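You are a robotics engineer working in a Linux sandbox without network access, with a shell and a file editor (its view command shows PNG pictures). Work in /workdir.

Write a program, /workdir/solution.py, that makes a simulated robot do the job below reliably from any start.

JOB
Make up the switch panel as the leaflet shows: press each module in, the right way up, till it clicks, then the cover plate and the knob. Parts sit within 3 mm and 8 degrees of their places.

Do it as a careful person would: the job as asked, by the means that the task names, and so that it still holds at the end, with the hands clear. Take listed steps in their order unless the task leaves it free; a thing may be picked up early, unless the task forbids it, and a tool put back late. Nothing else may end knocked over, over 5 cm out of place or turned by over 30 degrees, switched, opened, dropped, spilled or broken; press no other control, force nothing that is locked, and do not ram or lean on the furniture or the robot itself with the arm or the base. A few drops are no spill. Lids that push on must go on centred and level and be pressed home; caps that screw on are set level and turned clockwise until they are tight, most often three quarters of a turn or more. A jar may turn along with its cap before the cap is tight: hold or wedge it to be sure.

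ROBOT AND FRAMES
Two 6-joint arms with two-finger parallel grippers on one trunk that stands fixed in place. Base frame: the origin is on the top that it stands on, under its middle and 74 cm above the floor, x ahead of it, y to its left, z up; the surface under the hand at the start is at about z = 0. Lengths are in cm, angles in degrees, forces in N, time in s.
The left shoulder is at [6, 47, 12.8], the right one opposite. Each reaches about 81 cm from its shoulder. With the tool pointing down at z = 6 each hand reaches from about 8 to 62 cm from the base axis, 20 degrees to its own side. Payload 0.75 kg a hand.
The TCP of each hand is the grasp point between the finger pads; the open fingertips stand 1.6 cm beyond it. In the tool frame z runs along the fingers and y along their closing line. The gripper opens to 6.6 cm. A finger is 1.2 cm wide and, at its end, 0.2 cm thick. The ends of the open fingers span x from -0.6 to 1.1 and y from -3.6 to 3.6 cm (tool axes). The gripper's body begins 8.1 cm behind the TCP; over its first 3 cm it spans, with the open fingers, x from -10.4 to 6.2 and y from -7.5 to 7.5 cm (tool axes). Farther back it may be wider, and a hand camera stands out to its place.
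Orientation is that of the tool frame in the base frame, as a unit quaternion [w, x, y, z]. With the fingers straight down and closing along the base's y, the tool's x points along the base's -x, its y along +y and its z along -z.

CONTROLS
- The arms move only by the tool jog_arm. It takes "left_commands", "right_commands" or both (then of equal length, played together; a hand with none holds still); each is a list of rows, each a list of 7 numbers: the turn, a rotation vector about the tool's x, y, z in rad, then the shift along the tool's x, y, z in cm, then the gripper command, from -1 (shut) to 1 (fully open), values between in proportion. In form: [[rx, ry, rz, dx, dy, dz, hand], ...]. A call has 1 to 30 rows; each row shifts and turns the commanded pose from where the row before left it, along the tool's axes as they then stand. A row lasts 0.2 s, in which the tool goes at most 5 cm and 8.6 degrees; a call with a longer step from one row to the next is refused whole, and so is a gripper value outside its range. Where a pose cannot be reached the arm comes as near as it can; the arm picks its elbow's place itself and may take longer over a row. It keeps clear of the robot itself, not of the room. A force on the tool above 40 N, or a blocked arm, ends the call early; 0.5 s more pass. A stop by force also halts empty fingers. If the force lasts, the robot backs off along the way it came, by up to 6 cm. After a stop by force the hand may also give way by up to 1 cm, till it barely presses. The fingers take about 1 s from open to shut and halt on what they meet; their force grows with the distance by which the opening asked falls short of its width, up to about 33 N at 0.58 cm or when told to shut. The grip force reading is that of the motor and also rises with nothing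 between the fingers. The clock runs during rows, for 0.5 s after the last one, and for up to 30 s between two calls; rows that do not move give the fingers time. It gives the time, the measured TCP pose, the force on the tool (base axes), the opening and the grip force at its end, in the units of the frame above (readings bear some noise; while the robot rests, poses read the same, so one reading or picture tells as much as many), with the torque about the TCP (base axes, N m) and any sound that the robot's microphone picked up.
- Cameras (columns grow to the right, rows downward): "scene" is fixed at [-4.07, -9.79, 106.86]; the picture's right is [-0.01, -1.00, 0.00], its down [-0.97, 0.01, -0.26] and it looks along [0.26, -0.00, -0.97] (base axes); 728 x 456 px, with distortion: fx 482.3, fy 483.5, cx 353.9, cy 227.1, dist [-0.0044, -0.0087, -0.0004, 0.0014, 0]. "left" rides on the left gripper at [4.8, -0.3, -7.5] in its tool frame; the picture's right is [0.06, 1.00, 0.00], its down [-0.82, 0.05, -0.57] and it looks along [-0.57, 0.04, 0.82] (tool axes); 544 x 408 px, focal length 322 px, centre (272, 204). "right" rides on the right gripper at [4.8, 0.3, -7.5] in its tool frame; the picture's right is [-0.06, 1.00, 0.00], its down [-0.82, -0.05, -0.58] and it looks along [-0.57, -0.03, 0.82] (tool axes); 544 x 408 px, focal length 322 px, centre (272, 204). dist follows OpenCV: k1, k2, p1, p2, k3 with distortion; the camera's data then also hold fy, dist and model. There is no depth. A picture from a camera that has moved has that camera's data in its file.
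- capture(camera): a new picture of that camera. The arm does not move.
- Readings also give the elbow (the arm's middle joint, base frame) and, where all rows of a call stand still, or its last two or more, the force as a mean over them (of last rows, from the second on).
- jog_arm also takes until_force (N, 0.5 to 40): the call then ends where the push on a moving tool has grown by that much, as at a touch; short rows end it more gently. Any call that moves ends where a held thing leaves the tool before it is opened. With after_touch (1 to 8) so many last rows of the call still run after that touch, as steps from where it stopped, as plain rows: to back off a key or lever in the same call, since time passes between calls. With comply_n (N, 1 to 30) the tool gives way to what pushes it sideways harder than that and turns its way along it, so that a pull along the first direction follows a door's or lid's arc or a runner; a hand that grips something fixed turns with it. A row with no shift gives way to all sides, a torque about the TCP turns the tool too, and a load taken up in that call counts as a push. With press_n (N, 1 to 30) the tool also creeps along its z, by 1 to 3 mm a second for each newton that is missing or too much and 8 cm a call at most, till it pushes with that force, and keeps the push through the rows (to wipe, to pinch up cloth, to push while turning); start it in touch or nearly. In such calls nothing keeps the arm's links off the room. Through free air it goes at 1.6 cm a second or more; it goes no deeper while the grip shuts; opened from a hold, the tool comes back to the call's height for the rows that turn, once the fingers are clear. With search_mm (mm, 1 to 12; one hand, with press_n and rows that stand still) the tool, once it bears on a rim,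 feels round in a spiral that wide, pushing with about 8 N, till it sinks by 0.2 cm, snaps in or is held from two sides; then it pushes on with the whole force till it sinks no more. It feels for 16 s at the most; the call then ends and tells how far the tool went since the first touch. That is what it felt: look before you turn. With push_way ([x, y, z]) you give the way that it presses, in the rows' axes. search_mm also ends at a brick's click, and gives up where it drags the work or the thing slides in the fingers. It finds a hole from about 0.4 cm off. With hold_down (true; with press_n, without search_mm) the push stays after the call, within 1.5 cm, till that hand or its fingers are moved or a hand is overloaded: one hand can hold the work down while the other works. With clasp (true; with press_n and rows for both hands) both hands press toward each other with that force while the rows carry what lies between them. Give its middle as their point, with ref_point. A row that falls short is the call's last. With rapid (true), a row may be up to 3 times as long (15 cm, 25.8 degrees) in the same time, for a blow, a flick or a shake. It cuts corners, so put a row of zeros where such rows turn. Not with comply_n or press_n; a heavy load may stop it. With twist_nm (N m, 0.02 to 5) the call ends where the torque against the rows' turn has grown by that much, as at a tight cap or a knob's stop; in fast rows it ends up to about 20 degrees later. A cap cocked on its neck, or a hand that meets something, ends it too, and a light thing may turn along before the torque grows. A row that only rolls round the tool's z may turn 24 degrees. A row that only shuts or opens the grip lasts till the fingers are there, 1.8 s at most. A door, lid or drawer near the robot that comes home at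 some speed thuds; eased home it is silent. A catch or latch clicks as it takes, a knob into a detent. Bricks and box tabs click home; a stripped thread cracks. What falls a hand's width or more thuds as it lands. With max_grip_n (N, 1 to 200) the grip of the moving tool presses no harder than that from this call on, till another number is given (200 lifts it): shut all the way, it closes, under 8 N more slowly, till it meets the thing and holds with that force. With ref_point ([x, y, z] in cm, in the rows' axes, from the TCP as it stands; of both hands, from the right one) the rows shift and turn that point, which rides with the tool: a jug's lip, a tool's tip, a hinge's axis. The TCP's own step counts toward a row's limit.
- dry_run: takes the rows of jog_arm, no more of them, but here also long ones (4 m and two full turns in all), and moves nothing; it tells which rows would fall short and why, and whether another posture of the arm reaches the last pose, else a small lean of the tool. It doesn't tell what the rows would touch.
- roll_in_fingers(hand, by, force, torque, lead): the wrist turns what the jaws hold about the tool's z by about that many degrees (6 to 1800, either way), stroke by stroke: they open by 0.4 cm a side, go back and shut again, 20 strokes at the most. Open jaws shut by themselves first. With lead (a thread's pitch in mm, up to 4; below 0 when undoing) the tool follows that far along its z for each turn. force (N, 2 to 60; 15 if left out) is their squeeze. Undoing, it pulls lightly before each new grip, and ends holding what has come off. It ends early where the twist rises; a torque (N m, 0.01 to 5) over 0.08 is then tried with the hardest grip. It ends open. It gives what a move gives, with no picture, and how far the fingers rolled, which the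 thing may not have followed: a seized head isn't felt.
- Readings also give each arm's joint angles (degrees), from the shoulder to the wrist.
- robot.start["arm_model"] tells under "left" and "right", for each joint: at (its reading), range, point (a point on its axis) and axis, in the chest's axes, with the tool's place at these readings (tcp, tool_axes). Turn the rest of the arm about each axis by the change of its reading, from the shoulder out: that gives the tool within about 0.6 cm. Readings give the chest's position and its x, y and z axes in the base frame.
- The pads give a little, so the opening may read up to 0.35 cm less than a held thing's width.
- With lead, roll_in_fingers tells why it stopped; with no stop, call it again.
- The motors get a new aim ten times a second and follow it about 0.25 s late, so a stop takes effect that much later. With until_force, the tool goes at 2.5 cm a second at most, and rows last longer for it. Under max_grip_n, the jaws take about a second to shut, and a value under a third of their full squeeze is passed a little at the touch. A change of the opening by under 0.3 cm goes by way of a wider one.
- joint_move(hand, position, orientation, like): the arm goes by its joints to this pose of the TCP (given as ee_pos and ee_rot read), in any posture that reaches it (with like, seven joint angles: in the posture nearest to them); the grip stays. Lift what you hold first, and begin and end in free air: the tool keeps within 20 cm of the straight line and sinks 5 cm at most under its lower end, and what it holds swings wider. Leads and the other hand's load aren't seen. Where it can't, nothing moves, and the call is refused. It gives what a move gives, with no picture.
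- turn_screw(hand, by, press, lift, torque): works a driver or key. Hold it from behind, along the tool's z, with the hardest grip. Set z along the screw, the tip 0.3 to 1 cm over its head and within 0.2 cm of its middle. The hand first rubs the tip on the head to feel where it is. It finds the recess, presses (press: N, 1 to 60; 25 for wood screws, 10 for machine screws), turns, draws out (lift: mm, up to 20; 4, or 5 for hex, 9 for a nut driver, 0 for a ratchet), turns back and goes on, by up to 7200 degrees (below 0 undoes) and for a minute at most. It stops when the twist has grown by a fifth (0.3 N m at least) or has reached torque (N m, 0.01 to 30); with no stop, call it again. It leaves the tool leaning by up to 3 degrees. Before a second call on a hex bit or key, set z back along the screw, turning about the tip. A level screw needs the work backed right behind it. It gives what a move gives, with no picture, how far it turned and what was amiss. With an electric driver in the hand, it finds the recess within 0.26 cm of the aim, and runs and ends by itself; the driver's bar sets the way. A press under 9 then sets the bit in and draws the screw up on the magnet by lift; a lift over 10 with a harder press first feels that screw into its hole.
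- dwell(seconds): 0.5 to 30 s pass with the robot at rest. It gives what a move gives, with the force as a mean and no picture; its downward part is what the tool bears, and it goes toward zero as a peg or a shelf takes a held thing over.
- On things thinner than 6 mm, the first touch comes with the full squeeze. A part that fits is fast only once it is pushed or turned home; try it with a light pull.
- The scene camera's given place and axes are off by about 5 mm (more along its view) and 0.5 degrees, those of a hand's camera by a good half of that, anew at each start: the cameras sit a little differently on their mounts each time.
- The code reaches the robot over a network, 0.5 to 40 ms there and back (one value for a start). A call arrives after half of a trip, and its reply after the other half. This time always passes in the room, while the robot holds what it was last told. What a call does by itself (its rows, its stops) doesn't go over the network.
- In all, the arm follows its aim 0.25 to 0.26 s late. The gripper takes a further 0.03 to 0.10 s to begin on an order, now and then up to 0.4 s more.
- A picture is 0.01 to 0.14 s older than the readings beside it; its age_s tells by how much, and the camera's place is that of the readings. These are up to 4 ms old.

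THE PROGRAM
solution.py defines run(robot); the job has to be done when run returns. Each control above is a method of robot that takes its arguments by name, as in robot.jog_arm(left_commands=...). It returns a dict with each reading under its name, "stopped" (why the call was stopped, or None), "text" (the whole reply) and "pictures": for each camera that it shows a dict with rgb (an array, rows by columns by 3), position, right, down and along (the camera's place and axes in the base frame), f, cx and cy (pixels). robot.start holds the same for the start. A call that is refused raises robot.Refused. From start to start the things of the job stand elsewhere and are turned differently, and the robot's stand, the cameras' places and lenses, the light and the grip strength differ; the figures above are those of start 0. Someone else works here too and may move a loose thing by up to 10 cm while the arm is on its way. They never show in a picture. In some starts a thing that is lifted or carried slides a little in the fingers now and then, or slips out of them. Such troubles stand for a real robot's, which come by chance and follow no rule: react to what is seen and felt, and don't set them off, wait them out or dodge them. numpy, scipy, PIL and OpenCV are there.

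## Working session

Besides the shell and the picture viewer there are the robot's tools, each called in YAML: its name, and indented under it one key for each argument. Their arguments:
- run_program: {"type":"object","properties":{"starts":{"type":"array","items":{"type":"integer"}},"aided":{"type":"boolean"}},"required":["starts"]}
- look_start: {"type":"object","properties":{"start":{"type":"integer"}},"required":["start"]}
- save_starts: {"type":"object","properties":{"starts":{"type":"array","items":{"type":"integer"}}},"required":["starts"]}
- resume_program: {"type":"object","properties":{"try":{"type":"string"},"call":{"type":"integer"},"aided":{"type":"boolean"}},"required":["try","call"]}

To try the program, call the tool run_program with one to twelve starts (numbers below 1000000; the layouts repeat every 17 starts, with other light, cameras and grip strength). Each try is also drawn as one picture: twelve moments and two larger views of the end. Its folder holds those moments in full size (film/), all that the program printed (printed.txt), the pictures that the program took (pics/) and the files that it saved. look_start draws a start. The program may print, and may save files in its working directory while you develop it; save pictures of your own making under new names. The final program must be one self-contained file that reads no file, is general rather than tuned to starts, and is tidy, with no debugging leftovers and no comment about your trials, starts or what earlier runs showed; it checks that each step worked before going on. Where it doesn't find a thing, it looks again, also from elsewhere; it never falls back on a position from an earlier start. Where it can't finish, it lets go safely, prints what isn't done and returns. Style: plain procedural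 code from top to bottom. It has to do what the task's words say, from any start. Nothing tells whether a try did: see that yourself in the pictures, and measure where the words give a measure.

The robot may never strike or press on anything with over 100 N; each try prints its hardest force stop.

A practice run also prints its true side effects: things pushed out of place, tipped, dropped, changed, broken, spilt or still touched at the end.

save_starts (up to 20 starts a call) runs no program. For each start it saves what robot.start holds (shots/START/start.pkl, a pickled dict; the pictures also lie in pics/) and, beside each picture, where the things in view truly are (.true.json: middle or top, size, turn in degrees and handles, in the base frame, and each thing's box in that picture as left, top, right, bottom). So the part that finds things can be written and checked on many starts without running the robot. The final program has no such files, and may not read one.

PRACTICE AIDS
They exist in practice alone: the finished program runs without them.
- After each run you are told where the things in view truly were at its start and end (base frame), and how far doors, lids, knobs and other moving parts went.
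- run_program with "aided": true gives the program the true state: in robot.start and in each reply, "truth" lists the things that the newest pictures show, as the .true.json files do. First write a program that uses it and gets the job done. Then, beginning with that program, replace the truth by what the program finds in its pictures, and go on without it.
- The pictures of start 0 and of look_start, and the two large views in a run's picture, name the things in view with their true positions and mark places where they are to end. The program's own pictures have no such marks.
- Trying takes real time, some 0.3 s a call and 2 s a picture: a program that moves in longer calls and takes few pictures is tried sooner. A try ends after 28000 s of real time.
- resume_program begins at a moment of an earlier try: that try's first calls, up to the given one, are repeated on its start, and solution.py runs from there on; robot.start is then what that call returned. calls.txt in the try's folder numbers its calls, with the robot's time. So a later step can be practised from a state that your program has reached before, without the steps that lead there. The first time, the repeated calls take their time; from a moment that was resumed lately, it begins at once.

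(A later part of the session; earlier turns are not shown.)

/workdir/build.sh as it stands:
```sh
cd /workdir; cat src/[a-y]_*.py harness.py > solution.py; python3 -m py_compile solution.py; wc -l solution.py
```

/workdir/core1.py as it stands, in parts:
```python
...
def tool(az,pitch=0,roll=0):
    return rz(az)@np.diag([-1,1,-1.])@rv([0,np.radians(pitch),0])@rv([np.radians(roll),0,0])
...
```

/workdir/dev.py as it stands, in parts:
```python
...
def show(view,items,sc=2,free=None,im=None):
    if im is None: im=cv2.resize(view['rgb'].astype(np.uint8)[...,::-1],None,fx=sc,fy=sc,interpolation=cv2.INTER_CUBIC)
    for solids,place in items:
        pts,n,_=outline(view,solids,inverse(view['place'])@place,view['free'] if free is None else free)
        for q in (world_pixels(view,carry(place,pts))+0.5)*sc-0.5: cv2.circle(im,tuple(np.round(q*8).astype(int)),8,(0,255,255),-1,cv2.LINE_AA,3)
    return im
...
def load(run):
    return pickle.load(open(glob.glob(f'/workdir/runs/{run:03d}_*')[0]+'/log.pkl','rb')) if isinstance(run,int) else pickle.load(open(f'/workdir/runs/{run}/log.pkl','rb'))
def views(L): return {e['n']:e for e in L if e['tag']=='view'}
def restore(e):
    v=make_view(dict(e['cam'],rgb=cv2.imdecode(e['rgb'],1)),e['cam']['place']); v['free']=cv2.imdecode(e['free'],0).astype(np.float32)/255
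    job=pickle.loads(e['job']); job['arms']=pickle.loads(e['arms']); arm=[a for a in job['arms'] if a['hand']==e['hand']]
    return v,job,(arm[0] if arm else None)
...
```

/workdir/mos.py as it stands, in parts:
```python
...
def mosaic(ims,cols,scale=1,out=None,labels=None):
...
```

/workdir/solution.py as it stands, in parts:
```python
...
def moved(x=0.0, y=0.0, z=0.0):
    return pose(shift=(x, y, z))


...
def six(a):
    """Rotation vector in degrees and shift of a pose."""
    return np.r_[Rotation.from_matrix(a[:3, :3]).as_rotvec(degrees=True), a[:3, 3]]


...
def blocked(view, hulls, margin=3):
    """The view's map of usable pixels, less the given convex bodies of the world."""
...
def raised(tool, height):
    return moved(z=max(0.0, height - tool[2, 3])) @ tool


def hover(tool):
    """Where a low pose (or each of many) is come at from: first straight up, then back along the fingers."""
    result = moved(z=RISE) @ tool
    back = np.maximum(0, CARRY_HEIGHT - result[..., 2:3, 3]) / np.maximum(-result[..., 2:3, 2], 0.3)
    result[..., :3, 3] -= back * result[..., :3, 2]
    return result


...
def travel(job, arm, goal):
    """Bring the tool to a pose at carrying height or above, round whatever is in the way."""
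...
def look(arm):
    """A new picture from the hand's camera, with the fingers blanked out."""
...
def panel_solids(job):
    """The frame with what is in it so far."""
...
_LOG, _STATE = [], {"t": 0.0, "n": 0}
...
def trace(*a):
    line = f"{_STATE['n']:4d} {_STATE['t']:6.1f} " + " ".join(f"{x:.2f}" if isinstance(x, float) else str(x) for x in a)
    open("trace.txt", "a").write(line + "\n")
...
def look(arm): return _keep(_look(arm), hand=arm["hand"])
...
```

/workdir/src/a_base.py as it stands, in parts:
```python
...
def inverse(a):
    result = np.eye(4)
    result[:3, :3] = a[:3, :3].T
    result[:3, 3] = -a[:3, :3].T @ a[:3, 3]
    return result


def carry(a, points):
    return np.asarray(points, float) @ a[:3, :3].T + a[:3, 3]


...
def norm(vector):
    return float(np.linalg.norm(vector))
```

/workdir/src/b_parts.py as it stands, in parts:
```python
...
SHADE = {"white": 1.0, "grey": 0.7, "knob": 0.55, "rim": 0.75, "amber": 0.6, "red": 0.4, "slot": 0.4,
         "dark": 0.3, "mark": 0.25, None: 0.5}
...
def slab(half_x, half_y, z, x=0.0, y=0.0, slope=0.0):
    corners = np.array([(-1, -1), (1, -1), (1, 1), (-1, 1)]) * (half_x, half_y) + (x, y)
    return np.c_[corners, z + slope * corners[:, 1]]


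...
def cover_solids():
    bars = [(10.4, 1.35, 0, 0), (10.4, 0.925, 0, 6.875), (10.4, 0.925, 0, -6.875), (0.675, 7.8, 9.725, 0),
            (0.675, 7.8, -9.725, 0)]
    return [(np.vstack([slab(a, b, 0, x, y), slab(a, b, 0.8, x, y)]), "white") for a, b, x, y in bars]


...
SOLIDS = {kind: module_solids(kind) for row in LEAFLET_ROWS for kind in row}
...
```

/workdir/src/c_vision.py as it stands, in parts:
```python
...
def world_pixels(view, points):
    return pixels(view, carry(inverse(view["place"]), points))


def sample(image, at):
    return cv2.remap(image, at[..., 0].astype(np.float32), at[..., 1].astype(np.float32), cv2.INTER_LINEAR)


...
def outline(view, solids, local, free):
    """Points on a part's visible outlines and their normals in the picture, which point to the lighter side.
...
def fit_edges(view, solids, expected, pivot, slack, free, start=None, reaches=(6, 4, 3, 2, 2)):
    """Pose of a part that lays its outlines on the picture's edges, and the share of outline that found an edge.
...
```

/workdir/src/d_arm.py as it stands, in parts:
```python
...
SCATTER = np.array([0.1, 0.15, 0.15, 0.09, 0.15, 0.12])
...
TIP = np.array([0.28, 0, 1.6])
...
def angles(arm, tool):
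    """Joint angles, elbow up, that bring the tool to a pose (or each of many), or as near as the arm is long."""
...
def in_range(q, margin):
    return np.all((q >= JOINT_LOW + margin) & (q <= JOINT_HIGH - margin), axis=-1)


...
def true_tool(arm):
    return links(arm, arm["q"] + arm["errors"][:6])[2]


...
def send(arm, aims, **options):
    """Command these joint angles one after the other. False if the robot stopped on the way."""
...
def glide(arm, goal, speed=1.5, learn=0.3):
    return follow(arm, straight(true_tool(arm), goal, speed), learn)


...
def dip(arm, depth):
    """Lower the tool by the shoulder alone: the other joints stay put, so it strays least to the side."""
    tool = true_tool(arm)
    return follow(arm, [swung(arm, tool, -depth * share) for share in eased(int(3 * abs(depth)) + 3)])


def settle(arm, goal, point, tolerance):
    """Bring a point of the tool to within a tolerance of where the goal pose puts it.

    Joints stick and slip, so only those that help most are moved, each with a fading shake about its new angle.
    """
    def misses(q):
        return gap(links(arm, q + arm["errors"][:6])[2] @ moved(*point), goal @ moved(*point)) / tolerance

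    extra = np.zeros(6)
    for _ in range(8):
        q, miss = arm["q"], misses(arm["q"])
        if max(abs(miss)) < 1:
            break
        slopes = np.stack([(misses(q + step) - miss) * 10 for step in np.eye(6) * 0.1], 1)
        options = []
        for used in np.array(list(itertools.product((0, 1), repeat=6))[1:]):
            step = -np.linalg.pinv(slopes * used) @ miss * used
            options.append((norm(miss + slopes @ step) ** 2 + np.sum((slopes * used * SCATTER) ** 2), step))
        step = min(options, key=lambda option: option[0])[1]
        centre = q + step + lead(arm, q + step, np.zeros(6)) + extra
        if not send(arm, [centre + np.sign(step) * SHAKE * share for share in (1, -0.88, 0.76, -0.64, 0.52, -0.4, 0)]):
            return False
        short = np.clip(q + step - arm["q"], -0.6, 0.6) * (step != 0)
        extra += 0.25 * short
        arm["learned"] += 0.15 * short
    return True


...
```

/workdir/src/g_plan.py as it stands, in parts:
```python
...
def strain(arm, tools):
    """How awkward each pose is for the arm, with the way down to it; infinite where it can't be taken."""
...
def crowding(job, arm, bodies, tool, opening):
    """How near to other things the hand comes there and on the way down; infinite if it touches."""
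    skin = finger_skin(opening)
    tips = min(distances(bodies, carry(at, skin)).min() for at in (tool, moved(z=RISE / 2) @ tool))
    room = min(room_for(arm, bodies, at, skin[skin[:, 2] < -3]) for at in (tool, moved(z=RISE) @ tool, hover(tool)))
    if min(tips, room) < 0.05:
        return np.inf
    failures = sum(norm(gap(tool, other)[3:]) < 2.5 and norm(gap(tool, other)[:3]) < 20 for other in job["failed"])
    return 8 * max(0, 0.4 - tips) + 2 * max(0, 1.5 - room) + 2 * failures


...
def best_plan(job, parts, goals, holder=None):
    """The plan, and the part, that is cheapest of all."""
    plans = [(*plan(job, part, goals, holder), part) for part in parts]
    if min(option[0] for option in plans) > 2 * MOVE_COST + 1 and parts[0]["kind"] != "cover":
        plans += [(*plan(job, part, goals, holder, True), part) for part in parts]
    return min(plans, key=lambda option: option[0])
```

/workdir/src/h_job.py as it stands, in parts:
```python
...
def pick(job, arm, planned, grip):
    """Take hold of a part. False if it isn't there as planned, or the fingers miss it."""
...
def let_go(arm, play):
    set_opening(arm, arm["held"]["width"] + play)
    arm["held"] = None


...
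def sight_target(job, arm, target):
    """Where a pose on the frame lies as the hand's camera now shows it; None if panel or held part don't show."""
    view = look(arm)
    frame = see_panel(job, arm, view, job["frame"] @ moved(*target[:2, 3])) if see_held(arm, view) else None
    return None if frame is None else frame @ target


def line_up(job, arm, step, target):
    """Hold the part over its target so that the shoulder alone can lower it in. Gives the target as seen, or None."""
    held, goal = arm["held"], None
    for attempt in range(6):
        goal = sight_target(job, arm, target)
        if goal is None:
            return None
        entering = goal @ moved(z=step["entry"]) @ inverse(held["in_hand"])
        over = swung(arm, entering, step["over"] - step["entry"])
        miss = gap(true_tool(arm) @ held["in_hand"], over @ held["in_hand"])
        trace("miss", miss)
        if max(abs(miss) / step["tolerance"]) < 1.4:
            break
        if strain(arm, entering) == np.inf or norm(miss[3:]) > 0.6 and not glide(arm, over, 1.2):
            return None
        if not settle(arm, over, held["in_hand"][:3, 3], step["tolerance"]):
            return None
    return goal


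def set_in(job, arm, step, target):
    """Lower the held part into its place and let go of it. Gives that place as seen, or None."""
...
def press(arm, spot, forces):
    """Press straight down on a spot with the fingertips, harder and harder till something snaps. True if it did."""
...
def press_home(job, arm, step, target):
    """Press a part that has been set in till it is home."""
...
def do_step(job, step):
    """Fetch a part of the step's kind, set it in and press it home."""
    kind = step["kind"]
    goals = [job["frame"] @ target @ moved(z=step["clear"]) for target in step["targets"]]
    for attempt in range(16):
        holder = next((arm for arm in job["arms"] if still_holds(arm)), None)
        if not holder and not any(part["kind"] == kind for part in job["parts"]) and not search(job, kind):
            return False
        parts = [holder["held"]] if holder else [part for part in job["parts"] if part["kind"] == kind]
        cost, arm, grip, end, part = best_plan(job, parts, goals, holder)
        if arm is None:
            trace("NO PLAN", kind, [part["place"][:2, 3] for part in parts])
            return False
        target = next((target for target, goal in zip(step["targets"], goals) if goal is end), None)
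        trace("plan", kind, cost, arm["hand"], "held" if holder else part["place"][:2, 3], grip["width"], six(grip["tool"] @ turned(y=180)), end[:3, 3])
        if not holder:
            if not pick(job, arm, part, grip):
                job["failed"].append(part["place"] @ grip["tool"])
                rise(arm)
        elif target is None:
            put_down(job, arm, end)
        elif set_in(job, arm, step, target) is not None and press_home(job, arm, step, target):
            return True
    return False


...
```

```bash
cd /workdir && grep -v -E "sighting" runs/011_start0/trace.txt | cut -c1-170 | sed -n '5,42p'; echo ...; tail -22 runs/011_start0/trace.txt | cut -c1-200; echo; grep -n -A34 "STEP cover" runs/011_start3/trace.txt | cut -c1-170
```

```text
  42   92.2 parts [('cover', 37.0, -27.0), ('socket', 31.0, 14.0), ('socket', 38.0, 28.0), ('regulator', 41.0, 10.0), ('red', 25.0, -42.0), ('blank', 1.0, 14.0), ('red', 
  42   92.2 STEP plain
  42   92.2 plan plain 5.00 left [24.51 26.17] 4.50 [ 0.   -0.    0.    0.28  0.    2.82] [31.44  2.71  4.34]
  47  107.6 near 0.99 [ 0.02  0.   -0.08  0.01  0.01  0.02] [  -0.14    0.06 -166.42   24.65   26.06   -0.2 ]
  50  113.1 width 4.19 4.50 [-0.18  0.09 -0.33 -0.04 -0.01  0.1 ]
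  50  113.1 plan plain 5.00 left held 4.50 [ 0.   -0.    0.    0.33  0.    2.92] [31.44  2.71  4.34]
  53  119.8 held 0.78 [ 0.29  2.35 -0.1  -0.08  0.01  0.09]
  53  119.8 panel 0.97 [-0.07  0.05  0.01  0.01  0.04 -0.05]
  53  119.8 miss [3.77 0.91 0.15 0.03 0.2  3.96]
  58  127.6 held 0.81 [ 0.73 -2.21  0.15  0.01 -0.   -0.05]
  58  127.6 panel 0.98 [-0.1   0.06 -0.04  0.01  0.02 -0.04]
  58  127.6 miss [-2.51  1.15 -0.26  0.01 -0.1   0.07]
  67  143.1 held 0.87 [ 0.38 -0.13  0.1  -0.    0.    0.  ]
  67  143.1 panel 1.00 [-0.09  0.01  0.02  0.03  0.02 -0.05]
  67  143.1 miss [-1.69  0.04 -0.12 -0.05 -0.    0.06]
  76  158.6 held 0.85 [ 0.2  -0.08  0.04 -0.   -0.   -0.  ]
  76  158.6 panel 0.98 [-0.1  -0.07  0.05  0.01  0.04 -0.05]
  76  158.6 miss [-0.7   0.7  -0.    0.02  0.02  0.08]
  78  161.3 held 0.88 [ 0.3  -0.1   0.22  0.   -0.   -0.01]
  78  161.3 panel 0.95 [-0.1   0.05 -0.02  0.02  0.04 -0.05]
  78  161.3 lowered [-1.44 -0.27 -0.14  0.03 -0.08  1.64] [-0.3, 0.0, 1.6]
  82  165.4 panel 0.75 [-0.06  0.01 -0.02  0.    0.04 -0.04]
  82  165.4 lies 0.80 [-3.45  0.26  1.32  0.02  0.16  1.45]
  85  170.7 press 8 [ 0.08  0.03 -0.43] [1.5, -2.5, 10.7]
  86  172.6 press 14 [ 0.05  0.02 -0.58] [-0.9, -0.1, 15.0]
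  87  174.5 extra {'heard': 'snap'}
  87  174.5 press 20 [-0.3   0.02 -1.42] [-2.3, 4.6, 15.5]
  90  177.2 panel 0.70 [-0.01  0.04  0.    0.02  0.06 -0.04]
  90  177.2 lies 0.99 [-0.45  0.56 -0.41  0.03  0.04 -0.07]
  90  177.2 STEP plain
  90  177.2 plan plain 5.49 left [13.09  5.93] 4.50 [ 0.   -0.    0.    0.28  0.    2.82] [31.43  0.46  4.34]
  95  184.4 near 0.94 [-0.03  0.02  0.02  0.03 -0.03  0.02] [ -0.21  -0.12 -96.27  13.17   5.91  -0.11]
  97  188.0 width 4.13 4.50 [ 0.34  0.12 -0.25  0.06  0.04 -0.19]
  97  188.0 plan plain 6.81 left held 4.50 [ 0.   -0.    0.    0.22  0.    2.63] [31.43  0.46  4.34]
 100  193.3 held 0.82 [ 0.67 -0.33 -0.05  0.03  0.03 -0.06]
 100  193.3 panel 0.93 [ 0.04  0.2  -0.2   0.02  0.03 -0.05]
 100  193.3 miss [ 0.82  0.88  0.2  -0.02  0.04  4.34]
 107  205.2 held 0.84 [ 0.5   0.18  0.06 -0.07 -0.03  0.17]
...
 490  832.3 panel 0.94 [0.1  0.12 0.04 0.02 0.01 0.01]
 490  832.3 miss [ 0.92  0.07 -0.03  0.    0.95  3.93]
 490  832.3 plan socket 9.27 left held 4.50 [  0.1  -15.71  -0.3    0.2   -0.02   2.78] [ 24.02 -11.85   4.34]
 492  833.8 held 0.96 [ 0.   -0.01 -0.   -0.    0.   -0.  ]
 492  833.8 panel 0.92 [0.13 0.1  0.03 0.02 0.01 0.01]
 492  833.8 miss [ 0.89  0.09 -0.02 -0.    0.93  3.93]
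 492  833.8 plan socket 9.27 left held 4.50 [  0.11 -15.7   -0.3    0.2   -0.02   2.78] [ 24.02 -11.85   4.34]
 494  835.3 held 0.97 [ 0.   -0.01  0.   -0.    0.    0.  ]
 494  835.3 panel 0.93 [0.13 0.11 0.03 0.02 0.02 0.02]
 494  835.3 miss [ 0.87  0.08 -0.02 -0.01  0.93  3.93]
 494  835.3 plan socket 9.27 left held 4.50 [  0.11 -15.69  -0.3    0.2   -0.02   2.78] [ 24.02 -11.85   4.34]
 496  836.8 held 0.96 [ 0.03 -0.    0.02  0.   -0.   -0.  ]
 496  836.8 panel 0.94 [0.12 0.11 0.02 0.02 0.02 0.01]
 496  836.8 miss [ 0.88  0.1  -0.04 -0.01  0.92  3.92]
 496  836.8 plan socket 9.28 left held 4.50 [  0.13 -15.69  -0.27   0.2   -0.02   2.78] [ 24.02 -11.85   4.34]
 498  838.2 held 0.94 [ 0.   -0.02  0.01 -0.   -0.    0.  ]
 498  838.2 panel 0.94 [ 0.17  0.2  -0.03  0.    0.02  0.01]
 498  838.2 miss [ 0.99  0.16 -0.09 -0.02  0.94  3.92]
 498  838.2 plan socket 9.29 left held 4.50 [  0.14 -15.67  -0.26   0.2   -0.02   2.78] [ 24.02 -11.85   4.34]
 500  839.7 held 0.97 [ 0.12  0.    0.04 -0.   -0.    0.  ]
 500  839.7 panel 0.94 [ 0.04  0.14 -0.13 -0.01  0.02  0.01]
 500  839.7 miss [0.3  0.2  0.06 0.01 0.77 4.82]

475: 575  932.7 STEP cover
476- 575  932.7 plan cover 6.15 right [ 35.29 -26.03] 2.70 [ 12.56  -0.   179.56  -0.1    0.     1.93] [27.61  5.02  6.65]
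477- 578  944.6 cover seen 0.72 [-0.05 -0.03  0.51  0.14  0.29 -0.2 ]
478- 580  946.6 near 0.71 [-0.21  0.04 -0.08 -0.03  0.05 -0.02] [ -0.2   -0.22 -99.94  35.4  -25.69   1.38]
479- 584  953.6 width 2.57 2.70 [ 0.01 -0.09 -0.19  0.03  0.    0.07]
480- 584  953.6 plan cover 5.90 right held 2.70 [ 12.56  -0.   179.56  -0.11   0.     2.  ] [27.61  5.02  6.65]
481- 587  959.7 held 0.74 [ 0.46  2.06  0.11 -0.65  0.05 -0.02]
482- 587  959.7 panel 0.95 [-0.15  0.22  0.19  0.03  0.02  0.02]
483- 587  959.7 miss [-3.07 -0.16 -0.74 -0.13  0.06  4.43]
484- 595  973.6 held 0.82 [ 0.01  0.31  0.05 -0.18 -0.    0.05]
485- 595  973.6 panel 0.62 [ 0.02  0.05 -0.28  0.07 -0.01  0.05]
486- 595  973.6 miss [-0.5  -0.11  0.37 -0.04  0.18 -0.08]
487- 604  989.4 held 0.83 [ 0.12  0.01 -0.   -0.05 -0.    0.03]
488- 604  989.4 panel 0.61 [-0.    0.03 -0.35  0.06 -0.02  0.06]
489- 604  989.4 miss [-0.65 -0.3  -0.08 -0.    0.05  0.03]
490- 606  991.7 held 0.93 [ 0.6  -1.57 -0.1   0.1   0.01 -0.02]
491- 606  991.7 panel 0.85 [ 0.28  0.07 -0.1   0.05  0.07  0.  ]
492- 606  991.7 lowered [ 0.83  0.56 -0.36  0.05 -0.03  0.76] [-1.3, -1.0, 1.8]
493- 609  995.5 held 0.76 [-0.37 -0.05  0.05  0.05 -0.   -0.04]
494- 609  995.5 panel 0.97 [-0.12  0.32  0.29  0.05  0.06 -0.01]
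495- 609  995.5 miss [-1.01  0.61 -0.17 -0.1  -0.58  4.31]
496- 615 1005.5 held 0.78 [ 0.05 -0.05  0.02 -0.01  0.    0.02]
497- 615 1005.5 panel 0.61 [ 0.01  0.06 -0.2   0.05  0.    0.03]
498- 615 1005.5 miss [-0.2  -0.11  0.52 -0.02  0.04 -0.25]
499- 624 1021.4 held 0.81 [ 0.01  0.14  0.09 -0.04  0.   -0.01]
500- 624 1021.4 panel 0.64 [ 0.07  0.14 -0.06  0.05 -0.01  0.04]
501- 624 1021.4 miss [-0.4  -0.14 -0.03 -0.05 -0.06 -0.25]
502- 630 1031.4 held 0.86 [ 0.21 -0.13 -0.05  0.   -0.    0.03]
503- 630 1031.4 panel 0.62 [-0.02  0.01 -0.22  0.1  -0.01  0.03]
504- 630 1031.4 miss [ 0.29 -0.56  0.12 -0.01  0.03  0.12]
505- 632 1033.8 held 0.82 [-0.09  0.09  0.1  -0.14 -0.    0.04]
506- 632 1033.8 panel 0.85 [ 0.26  0.14 -0.08  0.06  0.02  0.  ]
507- 632 1033.8 lowered [ 0.62  0.02 -0.06 -0.25 -0.06  0.76] [-2.6, -4.0, 0.9]
508- 635 1037.5 held 0.75 [ 0.11 -0.09 -0.    0.1   0.01 -0.06]
509- 635 1037.5 panel 0.98 [-0.09  0.23  0.38  0.03  0.05 -0.01]
```

```bash
cd /workdir && cat > t21.py <<'E'
exec(open('dev.py').read())
L=load('011_start3'); V=views(L); ims=[]
for n in (578,580,587,604,606,632):
    v,job,arm=restore(V[n]); items=[]
    if arm['held']: items=[(SOLIDS['cover'],true_tool(arm)@arm['held']['in_hand'])]
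    ims.append(show(v,[],sc=1.2))
mosaic([i[...,::-1] for i in ims],3,1.0,'v/a.png')
E
python3 t21.py; cat mos.py
```

```text
import sys, cv2, numpy as np
def mosaic(ims,cols,scale=1,out=None,labels=None):
    ims=[cv2.imread(i) if isinstance(i,str) else i for i in ims]
    if scale!=1: ims=[cv2.resize(i,None,fx=scale,fy=scale,interpolation=cv2.INTER_CUBIC if scale>1 else cv2.INTER_AREA) for i in ims]
    h=max(i.shape[0] for i in ims); w=max(i.shape[1] for i in ims)
    rows=(len(ims)+cols-1)//cols
    M=np.zeros((rows*h,cols*w,3),np.uint8)
    for k,i in enumerate(ims):
        r,c=divmod(k,cols); M[r*h:r*h+i.shape[0],c*w:c*w+i.shape[1]]=i
        if labels: cv2.putText(M,str(labels[k]),(c*w+2,r*h+12),cv2.FONT_HERSHEY_SIMPLEX,0.4,(0,255,255),1)
    if out: cv2.imwrite(out,M)
    return M
if __name__=='__main__':
    import os
    mosaic(sys.argv[4:],int(sys.argv[2]),float(sys.argv[3]),sys.argv[1],[os.path.basename(x) for x in sys.argv[4:]])
```

View /workdir/v/a.png

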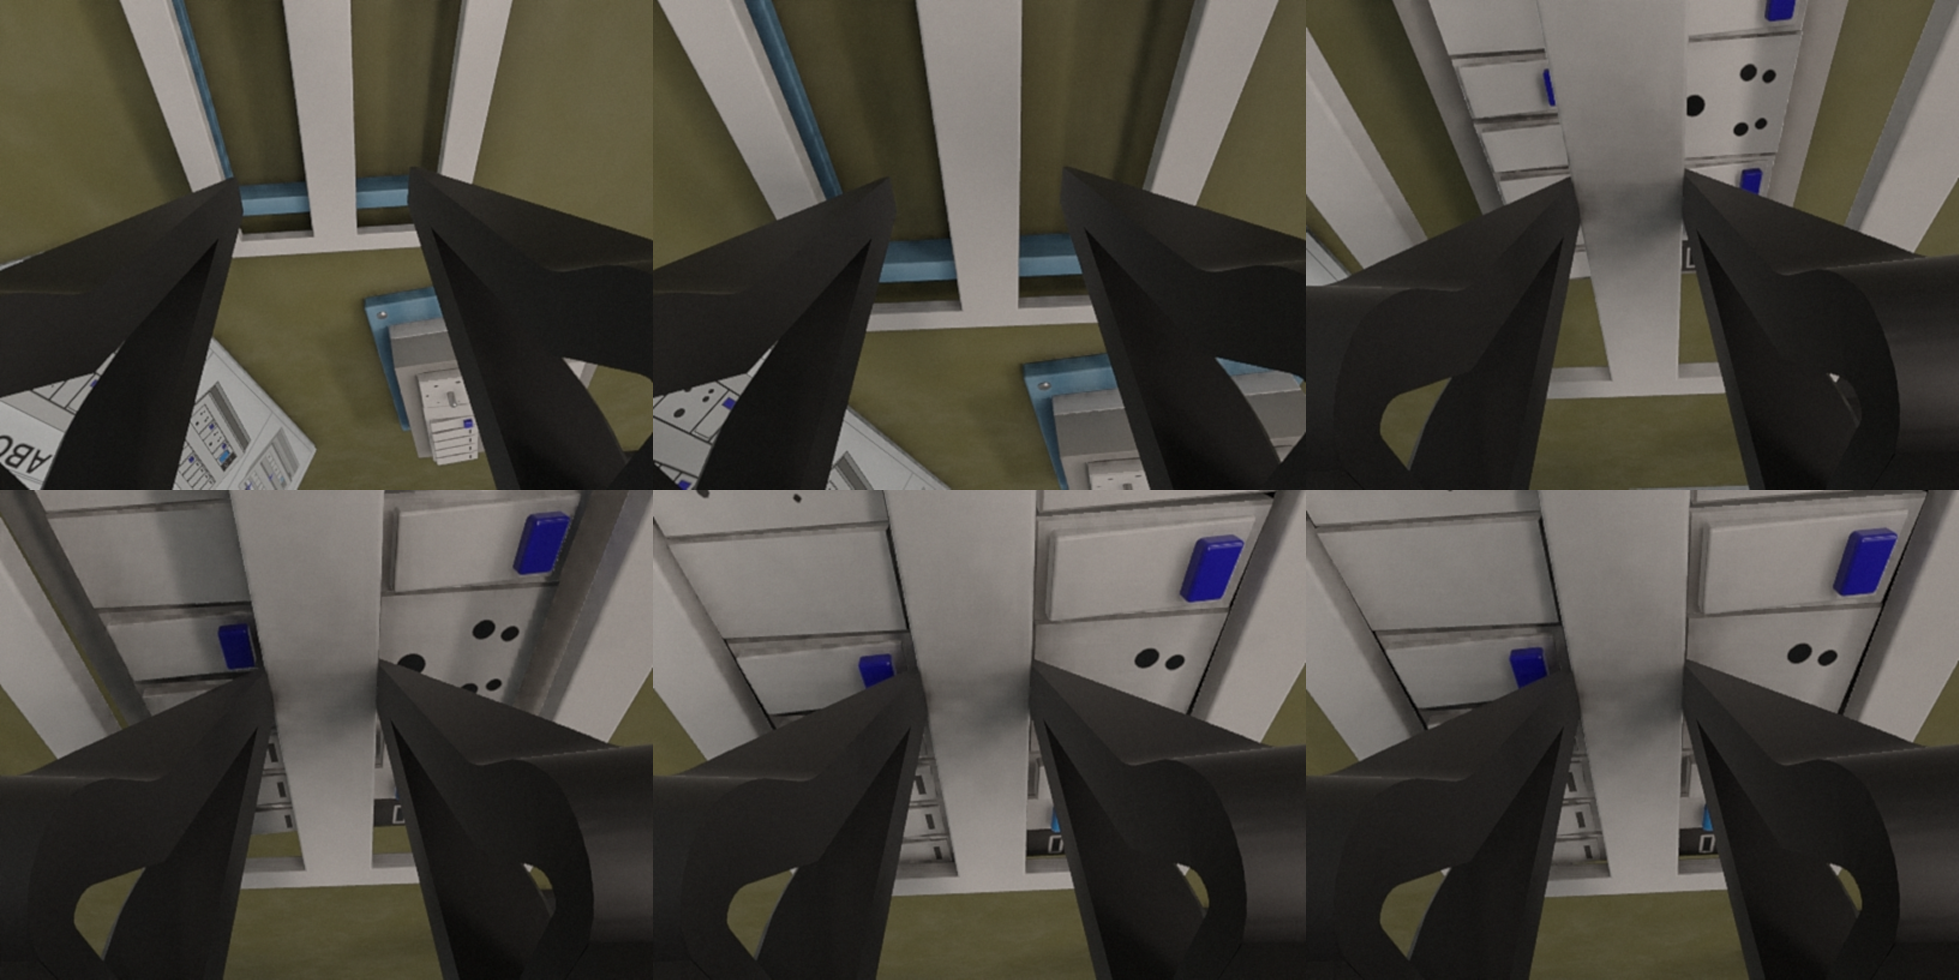

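```bash
cd /workdir && grep -A400 "STEP cover" runs/011_start3/trace.txt | grep lowered | cut -c1-100 | head -14; cat > t21.py <<'E'
exec(open('dev.py').read())
L=load('011_start3'); V=views(L); ims=[]
v,job,arm=restore(V[578]); cov=[p for p in job['parts'] if p['kind']=='cover'][0]['place']
out=[]
for n,e in V.items():
    if n>580 or not e['hand']: continue
    v,job,arm=restore(e); pts,nn,_=outline(v,SOLIDS['cover'],inverse(v['place'])@cov,v['free'])
    if len(pts)>150: out.append((n,len(pts),round(norm((v['place']-cov)[:3,3]))))
print(out)
v,job,arm=restore(V[580]); p,sh=fit_edges(v,SOLIDS['cover'],cov,cov,(1,1,3,1,1,.5),v['free'],reaches=(12,8,6,4,3,2))
a=show(v,[(SOLIDS['cover'],p)],sc=3)[:900,100:1550]
v,job,arm=restore(V[587]); b=show(v,[(SOLIDS['cover'],true_tool(arm)@arm['held']['in_hand'])],sc=4)[1100:1450,400:1850]
cv2.imwrite('v/a.png',np.vstack([a,b]))
E
python3 t21.py
```

```text
 606  991.7 lowered [ 0.83  0.56 -0.36  0.05 -0.03  0.76] [-1.3, -1.0, 1.8]
 632 1033.8 lowered [ 0.62  0.02 -0.06 -0.25 -0.06  0.76] [-2.6, -4.0, 0.9]
 664 1087.5 lowered [ 0.53  0.46 -0.15 -0.14 -0.08  0.78] [-3.3, -6.8, 0.4]
 680 1111.4 lowered [ 0.48  0.65 -0.16 -0.05 -0.04  0.75] [-3.6, -6.7, 2.1]
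 704 1149.4 lowered [ 0.82  0.55 -0.24  0.05 -0.07  0.79] [-3.1, -7.9, 0.8]
 763 1252.2 lowered [-0.47 -1.16  0.04 -0.22 -0.04  0.97] [-3.2, -7.0, 1.9]
 822 1354.9 lowered [ 0.98  0.23  0.13 -0.25 -0.06  0.7 ] [-2.4, -7.4, 0.7]
 881 1456.7 lowered [ 0.56  0.49  0.51 -0.02 -0.08  0.7 ] [-4.2, -8.3, 1.3]
 936 1551.2 lowered [ 0.08  0.05  0.75 -0.12 -0.04  0.72] [-3.5, -8.3, -0.7]
 950 1571.4 lowered [ 0.82  0.54  0.18 -0.02 -0.05  0.74] [1.3, 0.9, 2.1]
[(131, 155, 35), (133, 177, 31), (196, 160, 38), (227, 153, 34), (229, 152, 33), (397, 154, 32), (578, 199, 20), (580, 176, 13)]
```

View /workdir/v/a.png

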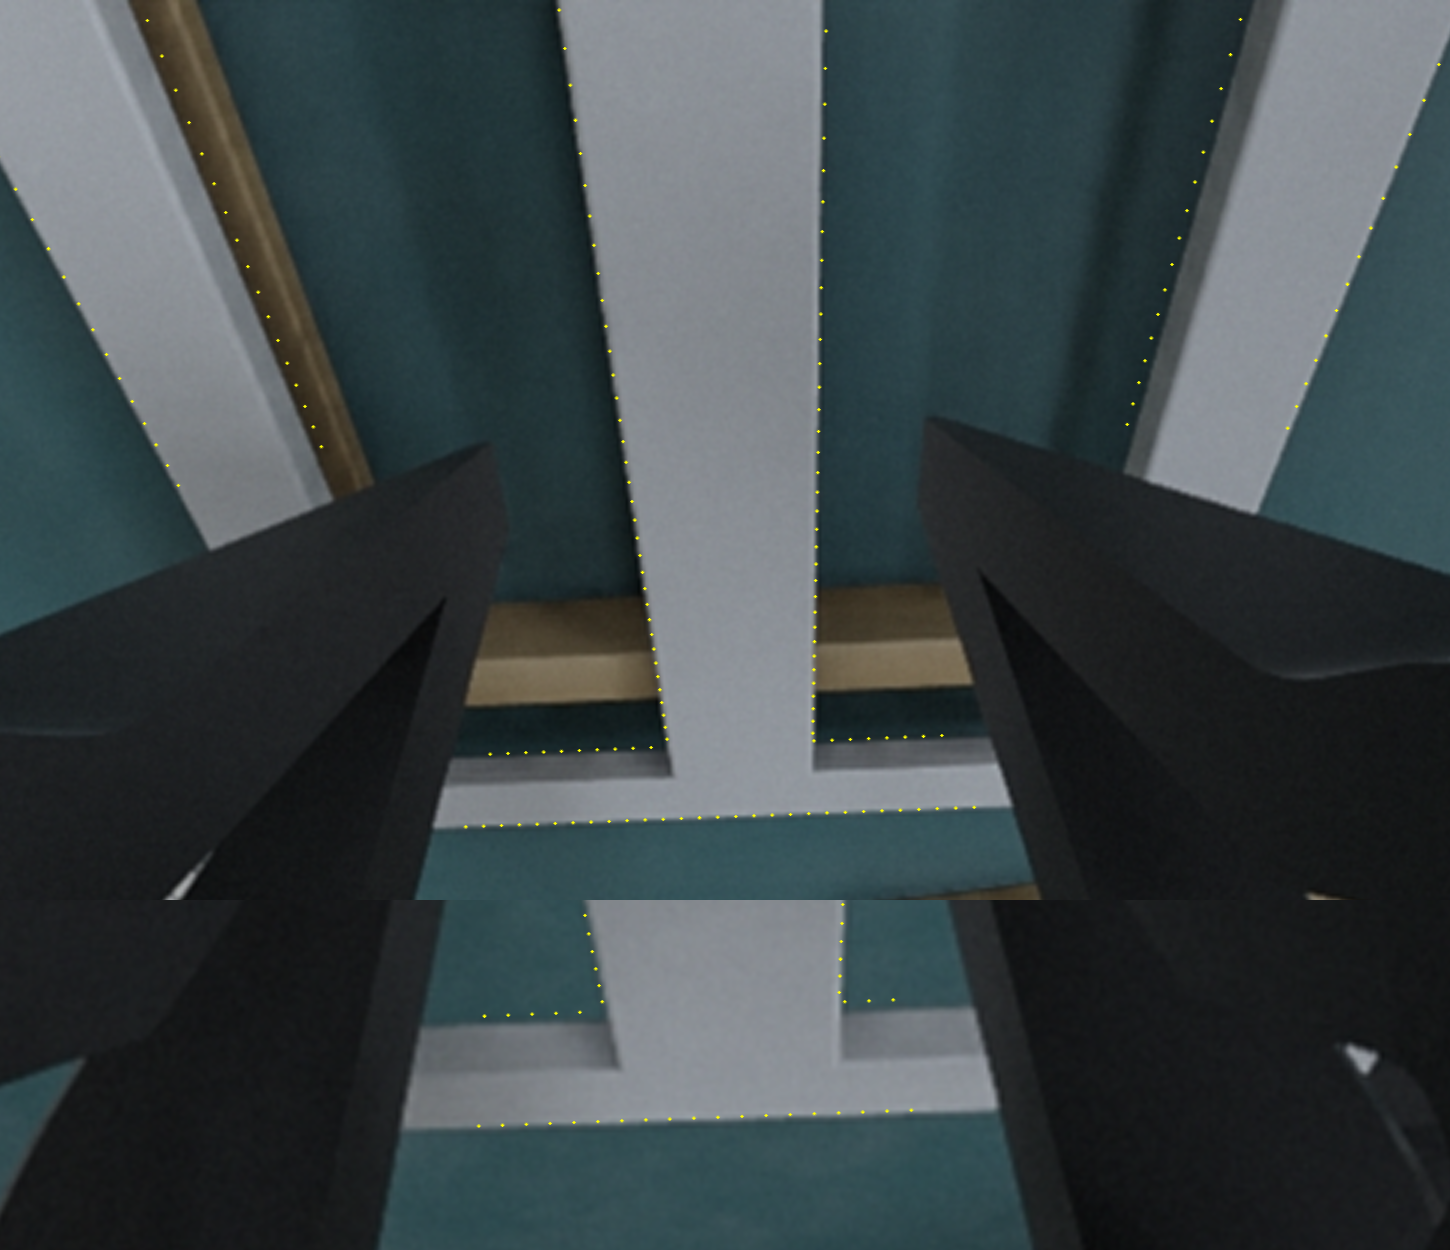

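```bash
cd /workdir && cat > t21.py <<'E'
exec(open('dev.py').read()); import plot
L=load('011_start3'); V=views(L)
v,job,arm=restore(V[578]); cov=[p for p in job['parts'] if p['kind']=='cover'][0]['place']
def edges(v,p,pts,t):
    px=world_pixels(v,carry(p,pts)); ok=sample(v['free'],px)>0.99; g=sample(v['rgb'],px).mean(2)
    prof=(g*ok).sum(0)/np.maximum(ok.sum(0),1); full=ok.sum(0)>0
    d=np.gradient(cv2.GaussianBlur(prof[None],(0,0),2)[0]); a=abs(d)
    return [(round(t[i],2),round(d[i],1)) for i in range(6,len(t)-6) if a[i]==a[i-5:i+6].max() and a[i]>0.25 and full[i-6:i+7].all()]
# fit on outer edges and middle bar only
S=[(np.vstack([slab(10.4,7.8,0),slab(10.4,7.8,.8)]),'white'),(slab(9.0,1.35,0.8),'grey')]
SHADE['grey']=1.2
for n in (578,580):
    v,job,arm=restore(V[n]); p,sh=fit_edges(v,SOLIDS['cover'],cov,cov,(1,1,3,1,1,.5),v['free'],reaches=(12,8,6,4,3,2))
    eye=carry(inverse(p),v['place'][:3,3]); print(n,sh,'eye',eye)
    t=np.arange(-8.5,8.5,0.01)
    for xs in (np.linspace(-2.5,-1.5,8),np.linspace(1.5,2.5,8)):
        X,Y=np.meshgrid(xs,t,indexing='ij'); E=edges(v,p,np.dstack([X,Y,0*X+0.8]),t)
        print(' y',[(float(y),float(d),'z0:%.2f'%(eye[1]+(y-eye[1])*eye[2]/(eye[2]-0.8))) for y,d in E])
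    t=np.arange(8,11,0.01)*-np.sign(eye[0])
    Y,X=np.meshgrid(np.r_[np.linspace(1.7,2.5,6),-np.linspace(1.7,2.5,6)],t,indexing='ij'); E=edges(v,p,np.dstack([X,Y,0*X+0.8]),t)
    print(' x',[(float(y),float(d),'z0:%.2f'%(eye[0]+(y-eye[0])*eye[2]/(eye[2]-0.8))) for y,d in E])
E
python3 t21.py
```

```text
578 0.7268292682926829 eye [ 7.17 -0.47 18.72]
 y [(-7.81, 8.2, 'z0:-8.14'), (-7.67, -0.5, 'z0:-7.99'), (-6.01, -5.2, 'z0:-6.26'), (-5.78, -4.6, 'z0:-6.02'), (-4.81, 0.8, 'z0:-5.00'), (-1.33, 9.0, 'z0:-1.37'), (1.36, -9.0, 'z0:1.44'), (1.79, 0.6, 'z0:1.89'), (3.63, 0.3, 'z0:3.81'), (5.02, -0.3, 'z0:5.27'), (5.3, 2.5, 'z0:5.56'), (5.54, -1.6, 'z0:5.81'), (5.77, 5.5, 'z0:6.05'), (5.99, 2.6, 'z0:6.28'), (6.13, -0.6, 'z0:6.42'), (7.82, -8.5, 'z0:8.19')]
 y [(-7.8, 9.1, 'z0:-8.13'), (-6.01, -5.4, 'z0:-6.26'), (-5.78, -5.2, 'z0:-6.02'), (-4.85, 0.8, 'z0:-5.05'), (-4.56, 0.3, 'z0:-4.74'), (-2.94, 0.3, 'z0:-3.05'), (-1.89, -0.3, 'z0:-1.95'), (-1.69, -0.3, 'z0:-1.74'), (-1.33, 9.7, 'z0:-1.37'), (1.36, -9.8, 'z0:1.44'), (1.59, 0.5, 'z0:1.68'), (1.67, 0.5, 'z0:1.77'), (1.89, 0.4, 'z0:2.00'), (3.64, 0.3, 'z0:3.82'), (3.8, 0.3, 'z0:3.99'), (4.57, -0.3, 'z0:4.80'), (5.15, -0.4, 'z0:5.40'), (5.3, 3.0, 'z0:5.56'), (5.44, 1.2, 'z0:5.70'), (5.54, -1.9, 'z0:5.81'), (5.77, 6.2, 'z0:6.05'), (6.0, 2.8, 'z0:6.29'), (6.13, -0.7, 'z0:6.42'), (7.82, -8.9, 'z0:8.19')]
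 x [(-8.45, 3.8, 'z0:-9.15'), (-9.04, 3.2, 'z0:-9.76'), (-10.4, -4.7, 'z0:-11.18')]
580 0.7197802197802198 eye [ 6.32 -0.3  12.07]
 y [(-7.85, 9.6, 'z0:-8.39'), (-7.35, 0.4, 'z0:-7.85'), (-6.63, -0.3, 'z0:-7.08'), (-1.33, 9.5, 'z0:-1.40'), (1.36, -10.7, 'z0:1.48'), (1.64, 0.5, 'z0:1.78'), (1.85, 0.3, 'z0:2.00'), (7.28, 0.3, 'z0:7.82'), (7.84, -7.5, 'z0:8.42')]
 y [(-7.81, 9.7, 'z0:-8.34'), (-6.0, -5.3, 'z0:-6.40'), (-5.85, -0.3, 'z0:-6.24'), (-5.68, -5.1, 'z0:-6.06'), (-4.9, -0.5, 'z0:-5.23'), (-4.8, -0.3, 'z0:-5.12'), (-4.52, 1.0, 'z0:-4.82'), (-3.57, -0.3, 'z0:-3.80'), (-2.72, 0.3, 'z0:-2.89'), (-2.61, 0.3, 'z0:-2.77'), (-1.8, -0.3, 'z0:-1.91'), (-1.32, 11.7, 'z0:-1.39'), (-1.08, -0.3, 'z0:-1.14'), (1.36, -11.5, 'z0:1.48'), (1.64, 0.5, 'z0:1.78'), (3.3, 0.3, 'z0:3.56'), (3.42, 0.4, 'z0:3.68'), (4.57, -0.3, 'z0:4.92'), (4.79, -0.4, 'z0:5.15'), (4.98, 3.7, 'z0:5.35'), (5.17, 2.6, 'z0:5.56'), (5.27, -2.7, 'z0:5.67'), (5.66, 9.3, 'z0:6.08'), (6.0, 3.3, 'z0:6.45'), (6.13, -1.0, 'z0:6.59'), (7.82, -10.4, 'z0:8.40'), (8.31, 0.3, 'z0:8.92')]
 x [(-8.15, 2.6, 'z0:-9.18'), (-8.62, 0.3, 'z0:-9.68'), (-8.98, 2.9, 'z0:-10.07'), (-10.41, -4.0, 'z0:-11.60')]
```

```bash
cd /workdir && python3 - <<'E'
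s=open('src/b_parts.py').read()
s=s.replace('''    bars = [(10.4, 1.35, 0, 0), (10.4, 0.925, 0, 6.875), (10.4, 0.925, 0, -6.875), (0.675, 7.8, 9.725, 0),
            (0.675, 7.8, -9.725, 0)]''','''    bars = [(10.4, 1.34, 0, 0), (10.4, 0.88, 0, 6.93), (10.4, 0.88, 0, -6.93), (0.62, 7.8, 9.79, 0), (0.62, 7.8, -9.79, 0)]''')
open('src/b_parts.py','w').write(s)
s=open('src/d_arm.py').read()
s=s.replace('+ np.sum((slopes * used * SCATTER) ** 2), step))','+ 0.2 * np.sum((slopes * used * SCATTER) ** 2), step))')
open('src/d_arm.py','w').write(s)
s=open('src/h_job.py').read()
s=s.replace('if strain(arm, entering) == np.inf or','if not in_range(angles(arm, entering), 0) or')
s=s.replace('''        elif set_in(job, arm, step, target) is not None and press_home(job, arm, step, target):
            return True
''','''        elif set_in(job, arm, step, target) is None:
            job["failed"].append(end @ grip["tool"])
        elif press_home(job, arm, step, target):
            return True
''')
open('src/h_job.py','w').write(s)
s=open('src/g_plan.py').read()
s=s.replace('+ 2 * failures','+ 3 * failures')
open('src/g_plan.py','w').write(s)
E
cat > resume.py <<'E'
import sys,pickle,base64,subprocess
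run,n=sys.argv[1],int(sys.argv[2]); subprocess.run(['bash','build.sh'])
e=[e for e in pickle.load(open(f'runs/{run}/log.pkl','rb')) if e['tag']=='view' and e['n']==n][0]
blob=base64.b64encode(pickle.dumps((e['job'],e['arms']))).decode()
open('solution.py','a').write(f'''
import base64
_steps=list_steps
def begin(robot):
    j,a=_pickle.loads(base64.b64decode("{blob}")); job=_pickle.loads(j); job["robot"]=robot; job["arms"]=_pickle.loads(a)
    for arm in job["arms"]: arm["robot"]=robot
    _STATE["job"]=job; _STATE["n"]={n}
    for arm in job["arms"]: send(arm,[arm["aim"]])
    return job
def list_steps(job):
    return [s for s in _steps(job) if not ("slot" in s and s["slot"]["home"] or s["kind"]=="cover" and job["cover_home"])]
'''+(open(sys.argv[3]).read() if len(sys.argv)>3 else ''))
E
cat > x1.py <<'E'
def overview(job,arm,target):
    goal=job["frame"]@target; tool=true_tool(arm); tool[:3,3]=0
    tool[:3,3]=goal[:3,3]-24*carry(tool,(-0.35,0,0.94))-carry(tool,arm["mount"][:3,3])
    arm["opening"]=0; travel(job,arm,tool); view=look(arm)
    faces=[s for s in panel_solids(job)[1:]]
    fits=[fit_edges(view,SOLIDS["cover"],goal@moved(z=z),goal,(2,2,2,.3,.3,.5),view["free"],reaches=(8,6,4,3,2)) for z in (0,0.8)]
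    place,share=max(fits,key=lambda f:f[1]); free=blocked(view,[carry(place,p) for p,_ in SOLIDS["cover"]],1)
    frame,s2=fit_edges(view,faces,job["frame"],job["frame"],(.3,.3,.5,.3,.3,.2),free,reaches=(6,4,3,2,2))
    trace("overview",share,s2,six(inverse(frame@target)@place)); return frame@target,place
def do_step(job,step,_old=do_step):
    if step["kind"]!="cover": return _old(job,step)
    goals=[job["frame"]@t@moved(z=step["clear"]) for t in step["targets"]]
    cost,arm,grip,end,part=best_plan(job,[p for p in job["parts"] if p["kind"]=="cover"],goals)
    target=[t for t,g in zip(step["targets"],goals) if g is end][0]
    pick(job,arm,part,grip); held=arm["held"]
    travel(job,arm,hover(end@grip["tool"])); goal=line_up(job,arm,step,target)
    trace("tip in cover",carry(inverse(held["in_hand"]),TIP))
    dip(arm,(inverse(goal)@true_tool(arm)@held["in_hand"])[2,3]-0.3)
    for k in range(2):
        goal=sight_target(job,arm,target); trace("lowered",six(inverse(goal)@true_tool(arm)@held["in_hand"]),arm["reply"][arm["hand"]+"_force"])
        if k==0: dip(arm,0.5)
    let_go(arm,0.5); glide(arm,moved(z=4)@true_tool(arm)); tool=true_tool(arm)
    goal,place=overview(job,arm,target)
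    for spot in ((0,0,.8),(-8,0,.8),(8,0,.8)):
        travel(job,arm,raised(tool,13.5)); press(arm,carry(place,spot),(4,8,14,20,26,32)); goal,place=overview(job,arm,target)
    return True
E
python3 resume.py 011_start3 578 x1.py; sed -n '577,579p' runs/011_start3/calls.txt
```

```text
1492 solution.py
577 944.6 s jog_arm
578 944.6 s capture
579 946.6 s jog_arm
```

resume_program:
  try: "011_start3"
  call: 578
  aided: true

```text
start 3: the program ran to its end; ended at 1041 s after 60 calls; force stops 2, the hardest at 48 N; side effects: sp cover is still touched; picture: runs/012_start3/film.png
truly, at the start (base frame, cm): plain rocker module middle [11.7, 18.4, 1.7], turned 100.0 degrees; plain rocker module middle [14.6, -16.4, 1.7], turned 141.0 degrees; plain rocker module middle [32.0, 43.6, 1.7], turned -99.0 degrees; plain rocker module middle [40.0, 30.2, 1.7], turned -90.0 degrees; red-lit rocker module middle [12.6, -4.6, 1.8], turned 33.0 degrees; blank module middle [24.0, 37.0, 1.5], turned 117.0 degrees; fan regulator module middle [43.7, 22.0, 2.1], turned -87.0 degrees; black charger module middle [29.9, 30.4, 1.5], turned -96.0 degrees; amber lamp module middle [16.5, -24.9, 1.7], turned -40.0 degrees; red-lit rocker module middle [17.2, 25.0, 1.8], turned -159.0 degrees; socket module middle [36.5, 23.1, 1.5], turned -87.0 degrees; red-lit rocker module middle [15.5, -31.8, 1.8], turned 44.0 degrees; socket module middle [41.1, 39.6, 1.5], turned -136.0 degrees; grey regulator knob middle [17.6, 32.3, 0.8], turned -48.0 degrees; white cover plate middle [35.1, -25.9, 2.0], turned -100.0 degrees; beech plate rest middle [35.1, -25.9, 0.8], turned -100.0 degrees
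truly, at the end (base frame, cm): plain rocker module middle [31.2, 8.4, 4.8], turned -90.0 degrees; plain rocker module middle [31.2, 6.1, 4.8], turned -90.0 degrees; plain rocker module middle [31.2, 12.9, 4.8], turned -90.0 degrees; plain rocker module middle [31.2, 10.6, 4.7], turned -90.0 degrees; red-lit rocker module middle [23.9, 8.4, 4.8], turned -90.0 degrees; blank module middle [31.1, 1.6, 4.6], turned 90.0 degrees; fan regulator module middle [31.2, -1.7, 5.1], turned -90.0 degrees; black charger module middle [23.9, 12.9, 4.6], turned -90.0 degrees; amber lamp module middle [23.9, 10.6, 4.8], turned -90.0 degrees; red-lit rocker module middle [31.2, 3.9, 4.8], turned -90.0 degrees; socket module middle [23.8, 5.0, 4.5], turned -90.0 degrees; red-lit rocker module middle [23.8, 1.6, 4.9], turned -90.0 degrees; socket module middle [23.8, -1.8, 4.5], turned -91.0 degrees; grey regulator knob middle [17.6, 32.3, 0.8], turned -48.0 degrees; white cover plate middle [27.5, 5.0, 5.6], turned -90.0 degrees; beech plate rest middle [35.1, -25.9, 0.8], turned -100.0 degrees
Traceback (most recent call last):
  File "solution.py", line 1489, in run
    try: _run(_Robot(robot))
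         ~~~~^^^^^^^^^^^^^^^
  File "solution.py", line 1445, in run
    if not do_step(job, step):
           ~~~~~~~^^^^^^^^^^^
  File "solution.py", line 1528, in do_step
    travel(job,arm,raised(tool,13.5)); press(arm,carry(place,spot),(4,8,14,20,26,32)); goal,place=overview(job,arm,target)
                                       ~~~~~^^^^^^^^^^^^^^^^^^^^^^^^^^^^^^^^^^^^^^^^^
  File "solution.py", line 1335, in press
    going = send(arm, [arm["aim"]] * 7, press_n=force, push_way=(-tool[2, :3]).tolist())
  File "solution.py", line 623, in send
    take_reading(arm, arm["robot"].jog_arm(**{arm["hand"] + "_commands": rows[first:first + 30]}, **options))
                      ~~~~~~~~~~~~~~~~~~~~^^^^^^^^^^^^^^^^^^^^^^^^^^^^^^^^^^^^^^^^^^^^^^^^^^^^^^^^^^^^^^^^^^
  File "solution.py", line 1469, in call
    r = getattr(self._r, name)(**k); _STATE["n"] += 1; _STATE["t"] = r.get("time_s", _STATE["t"]); _STATE["last"] = r
Refused: 32 is not a number from 1 to 30

wall 52 cpu 2 sim 1041 calls 637
```

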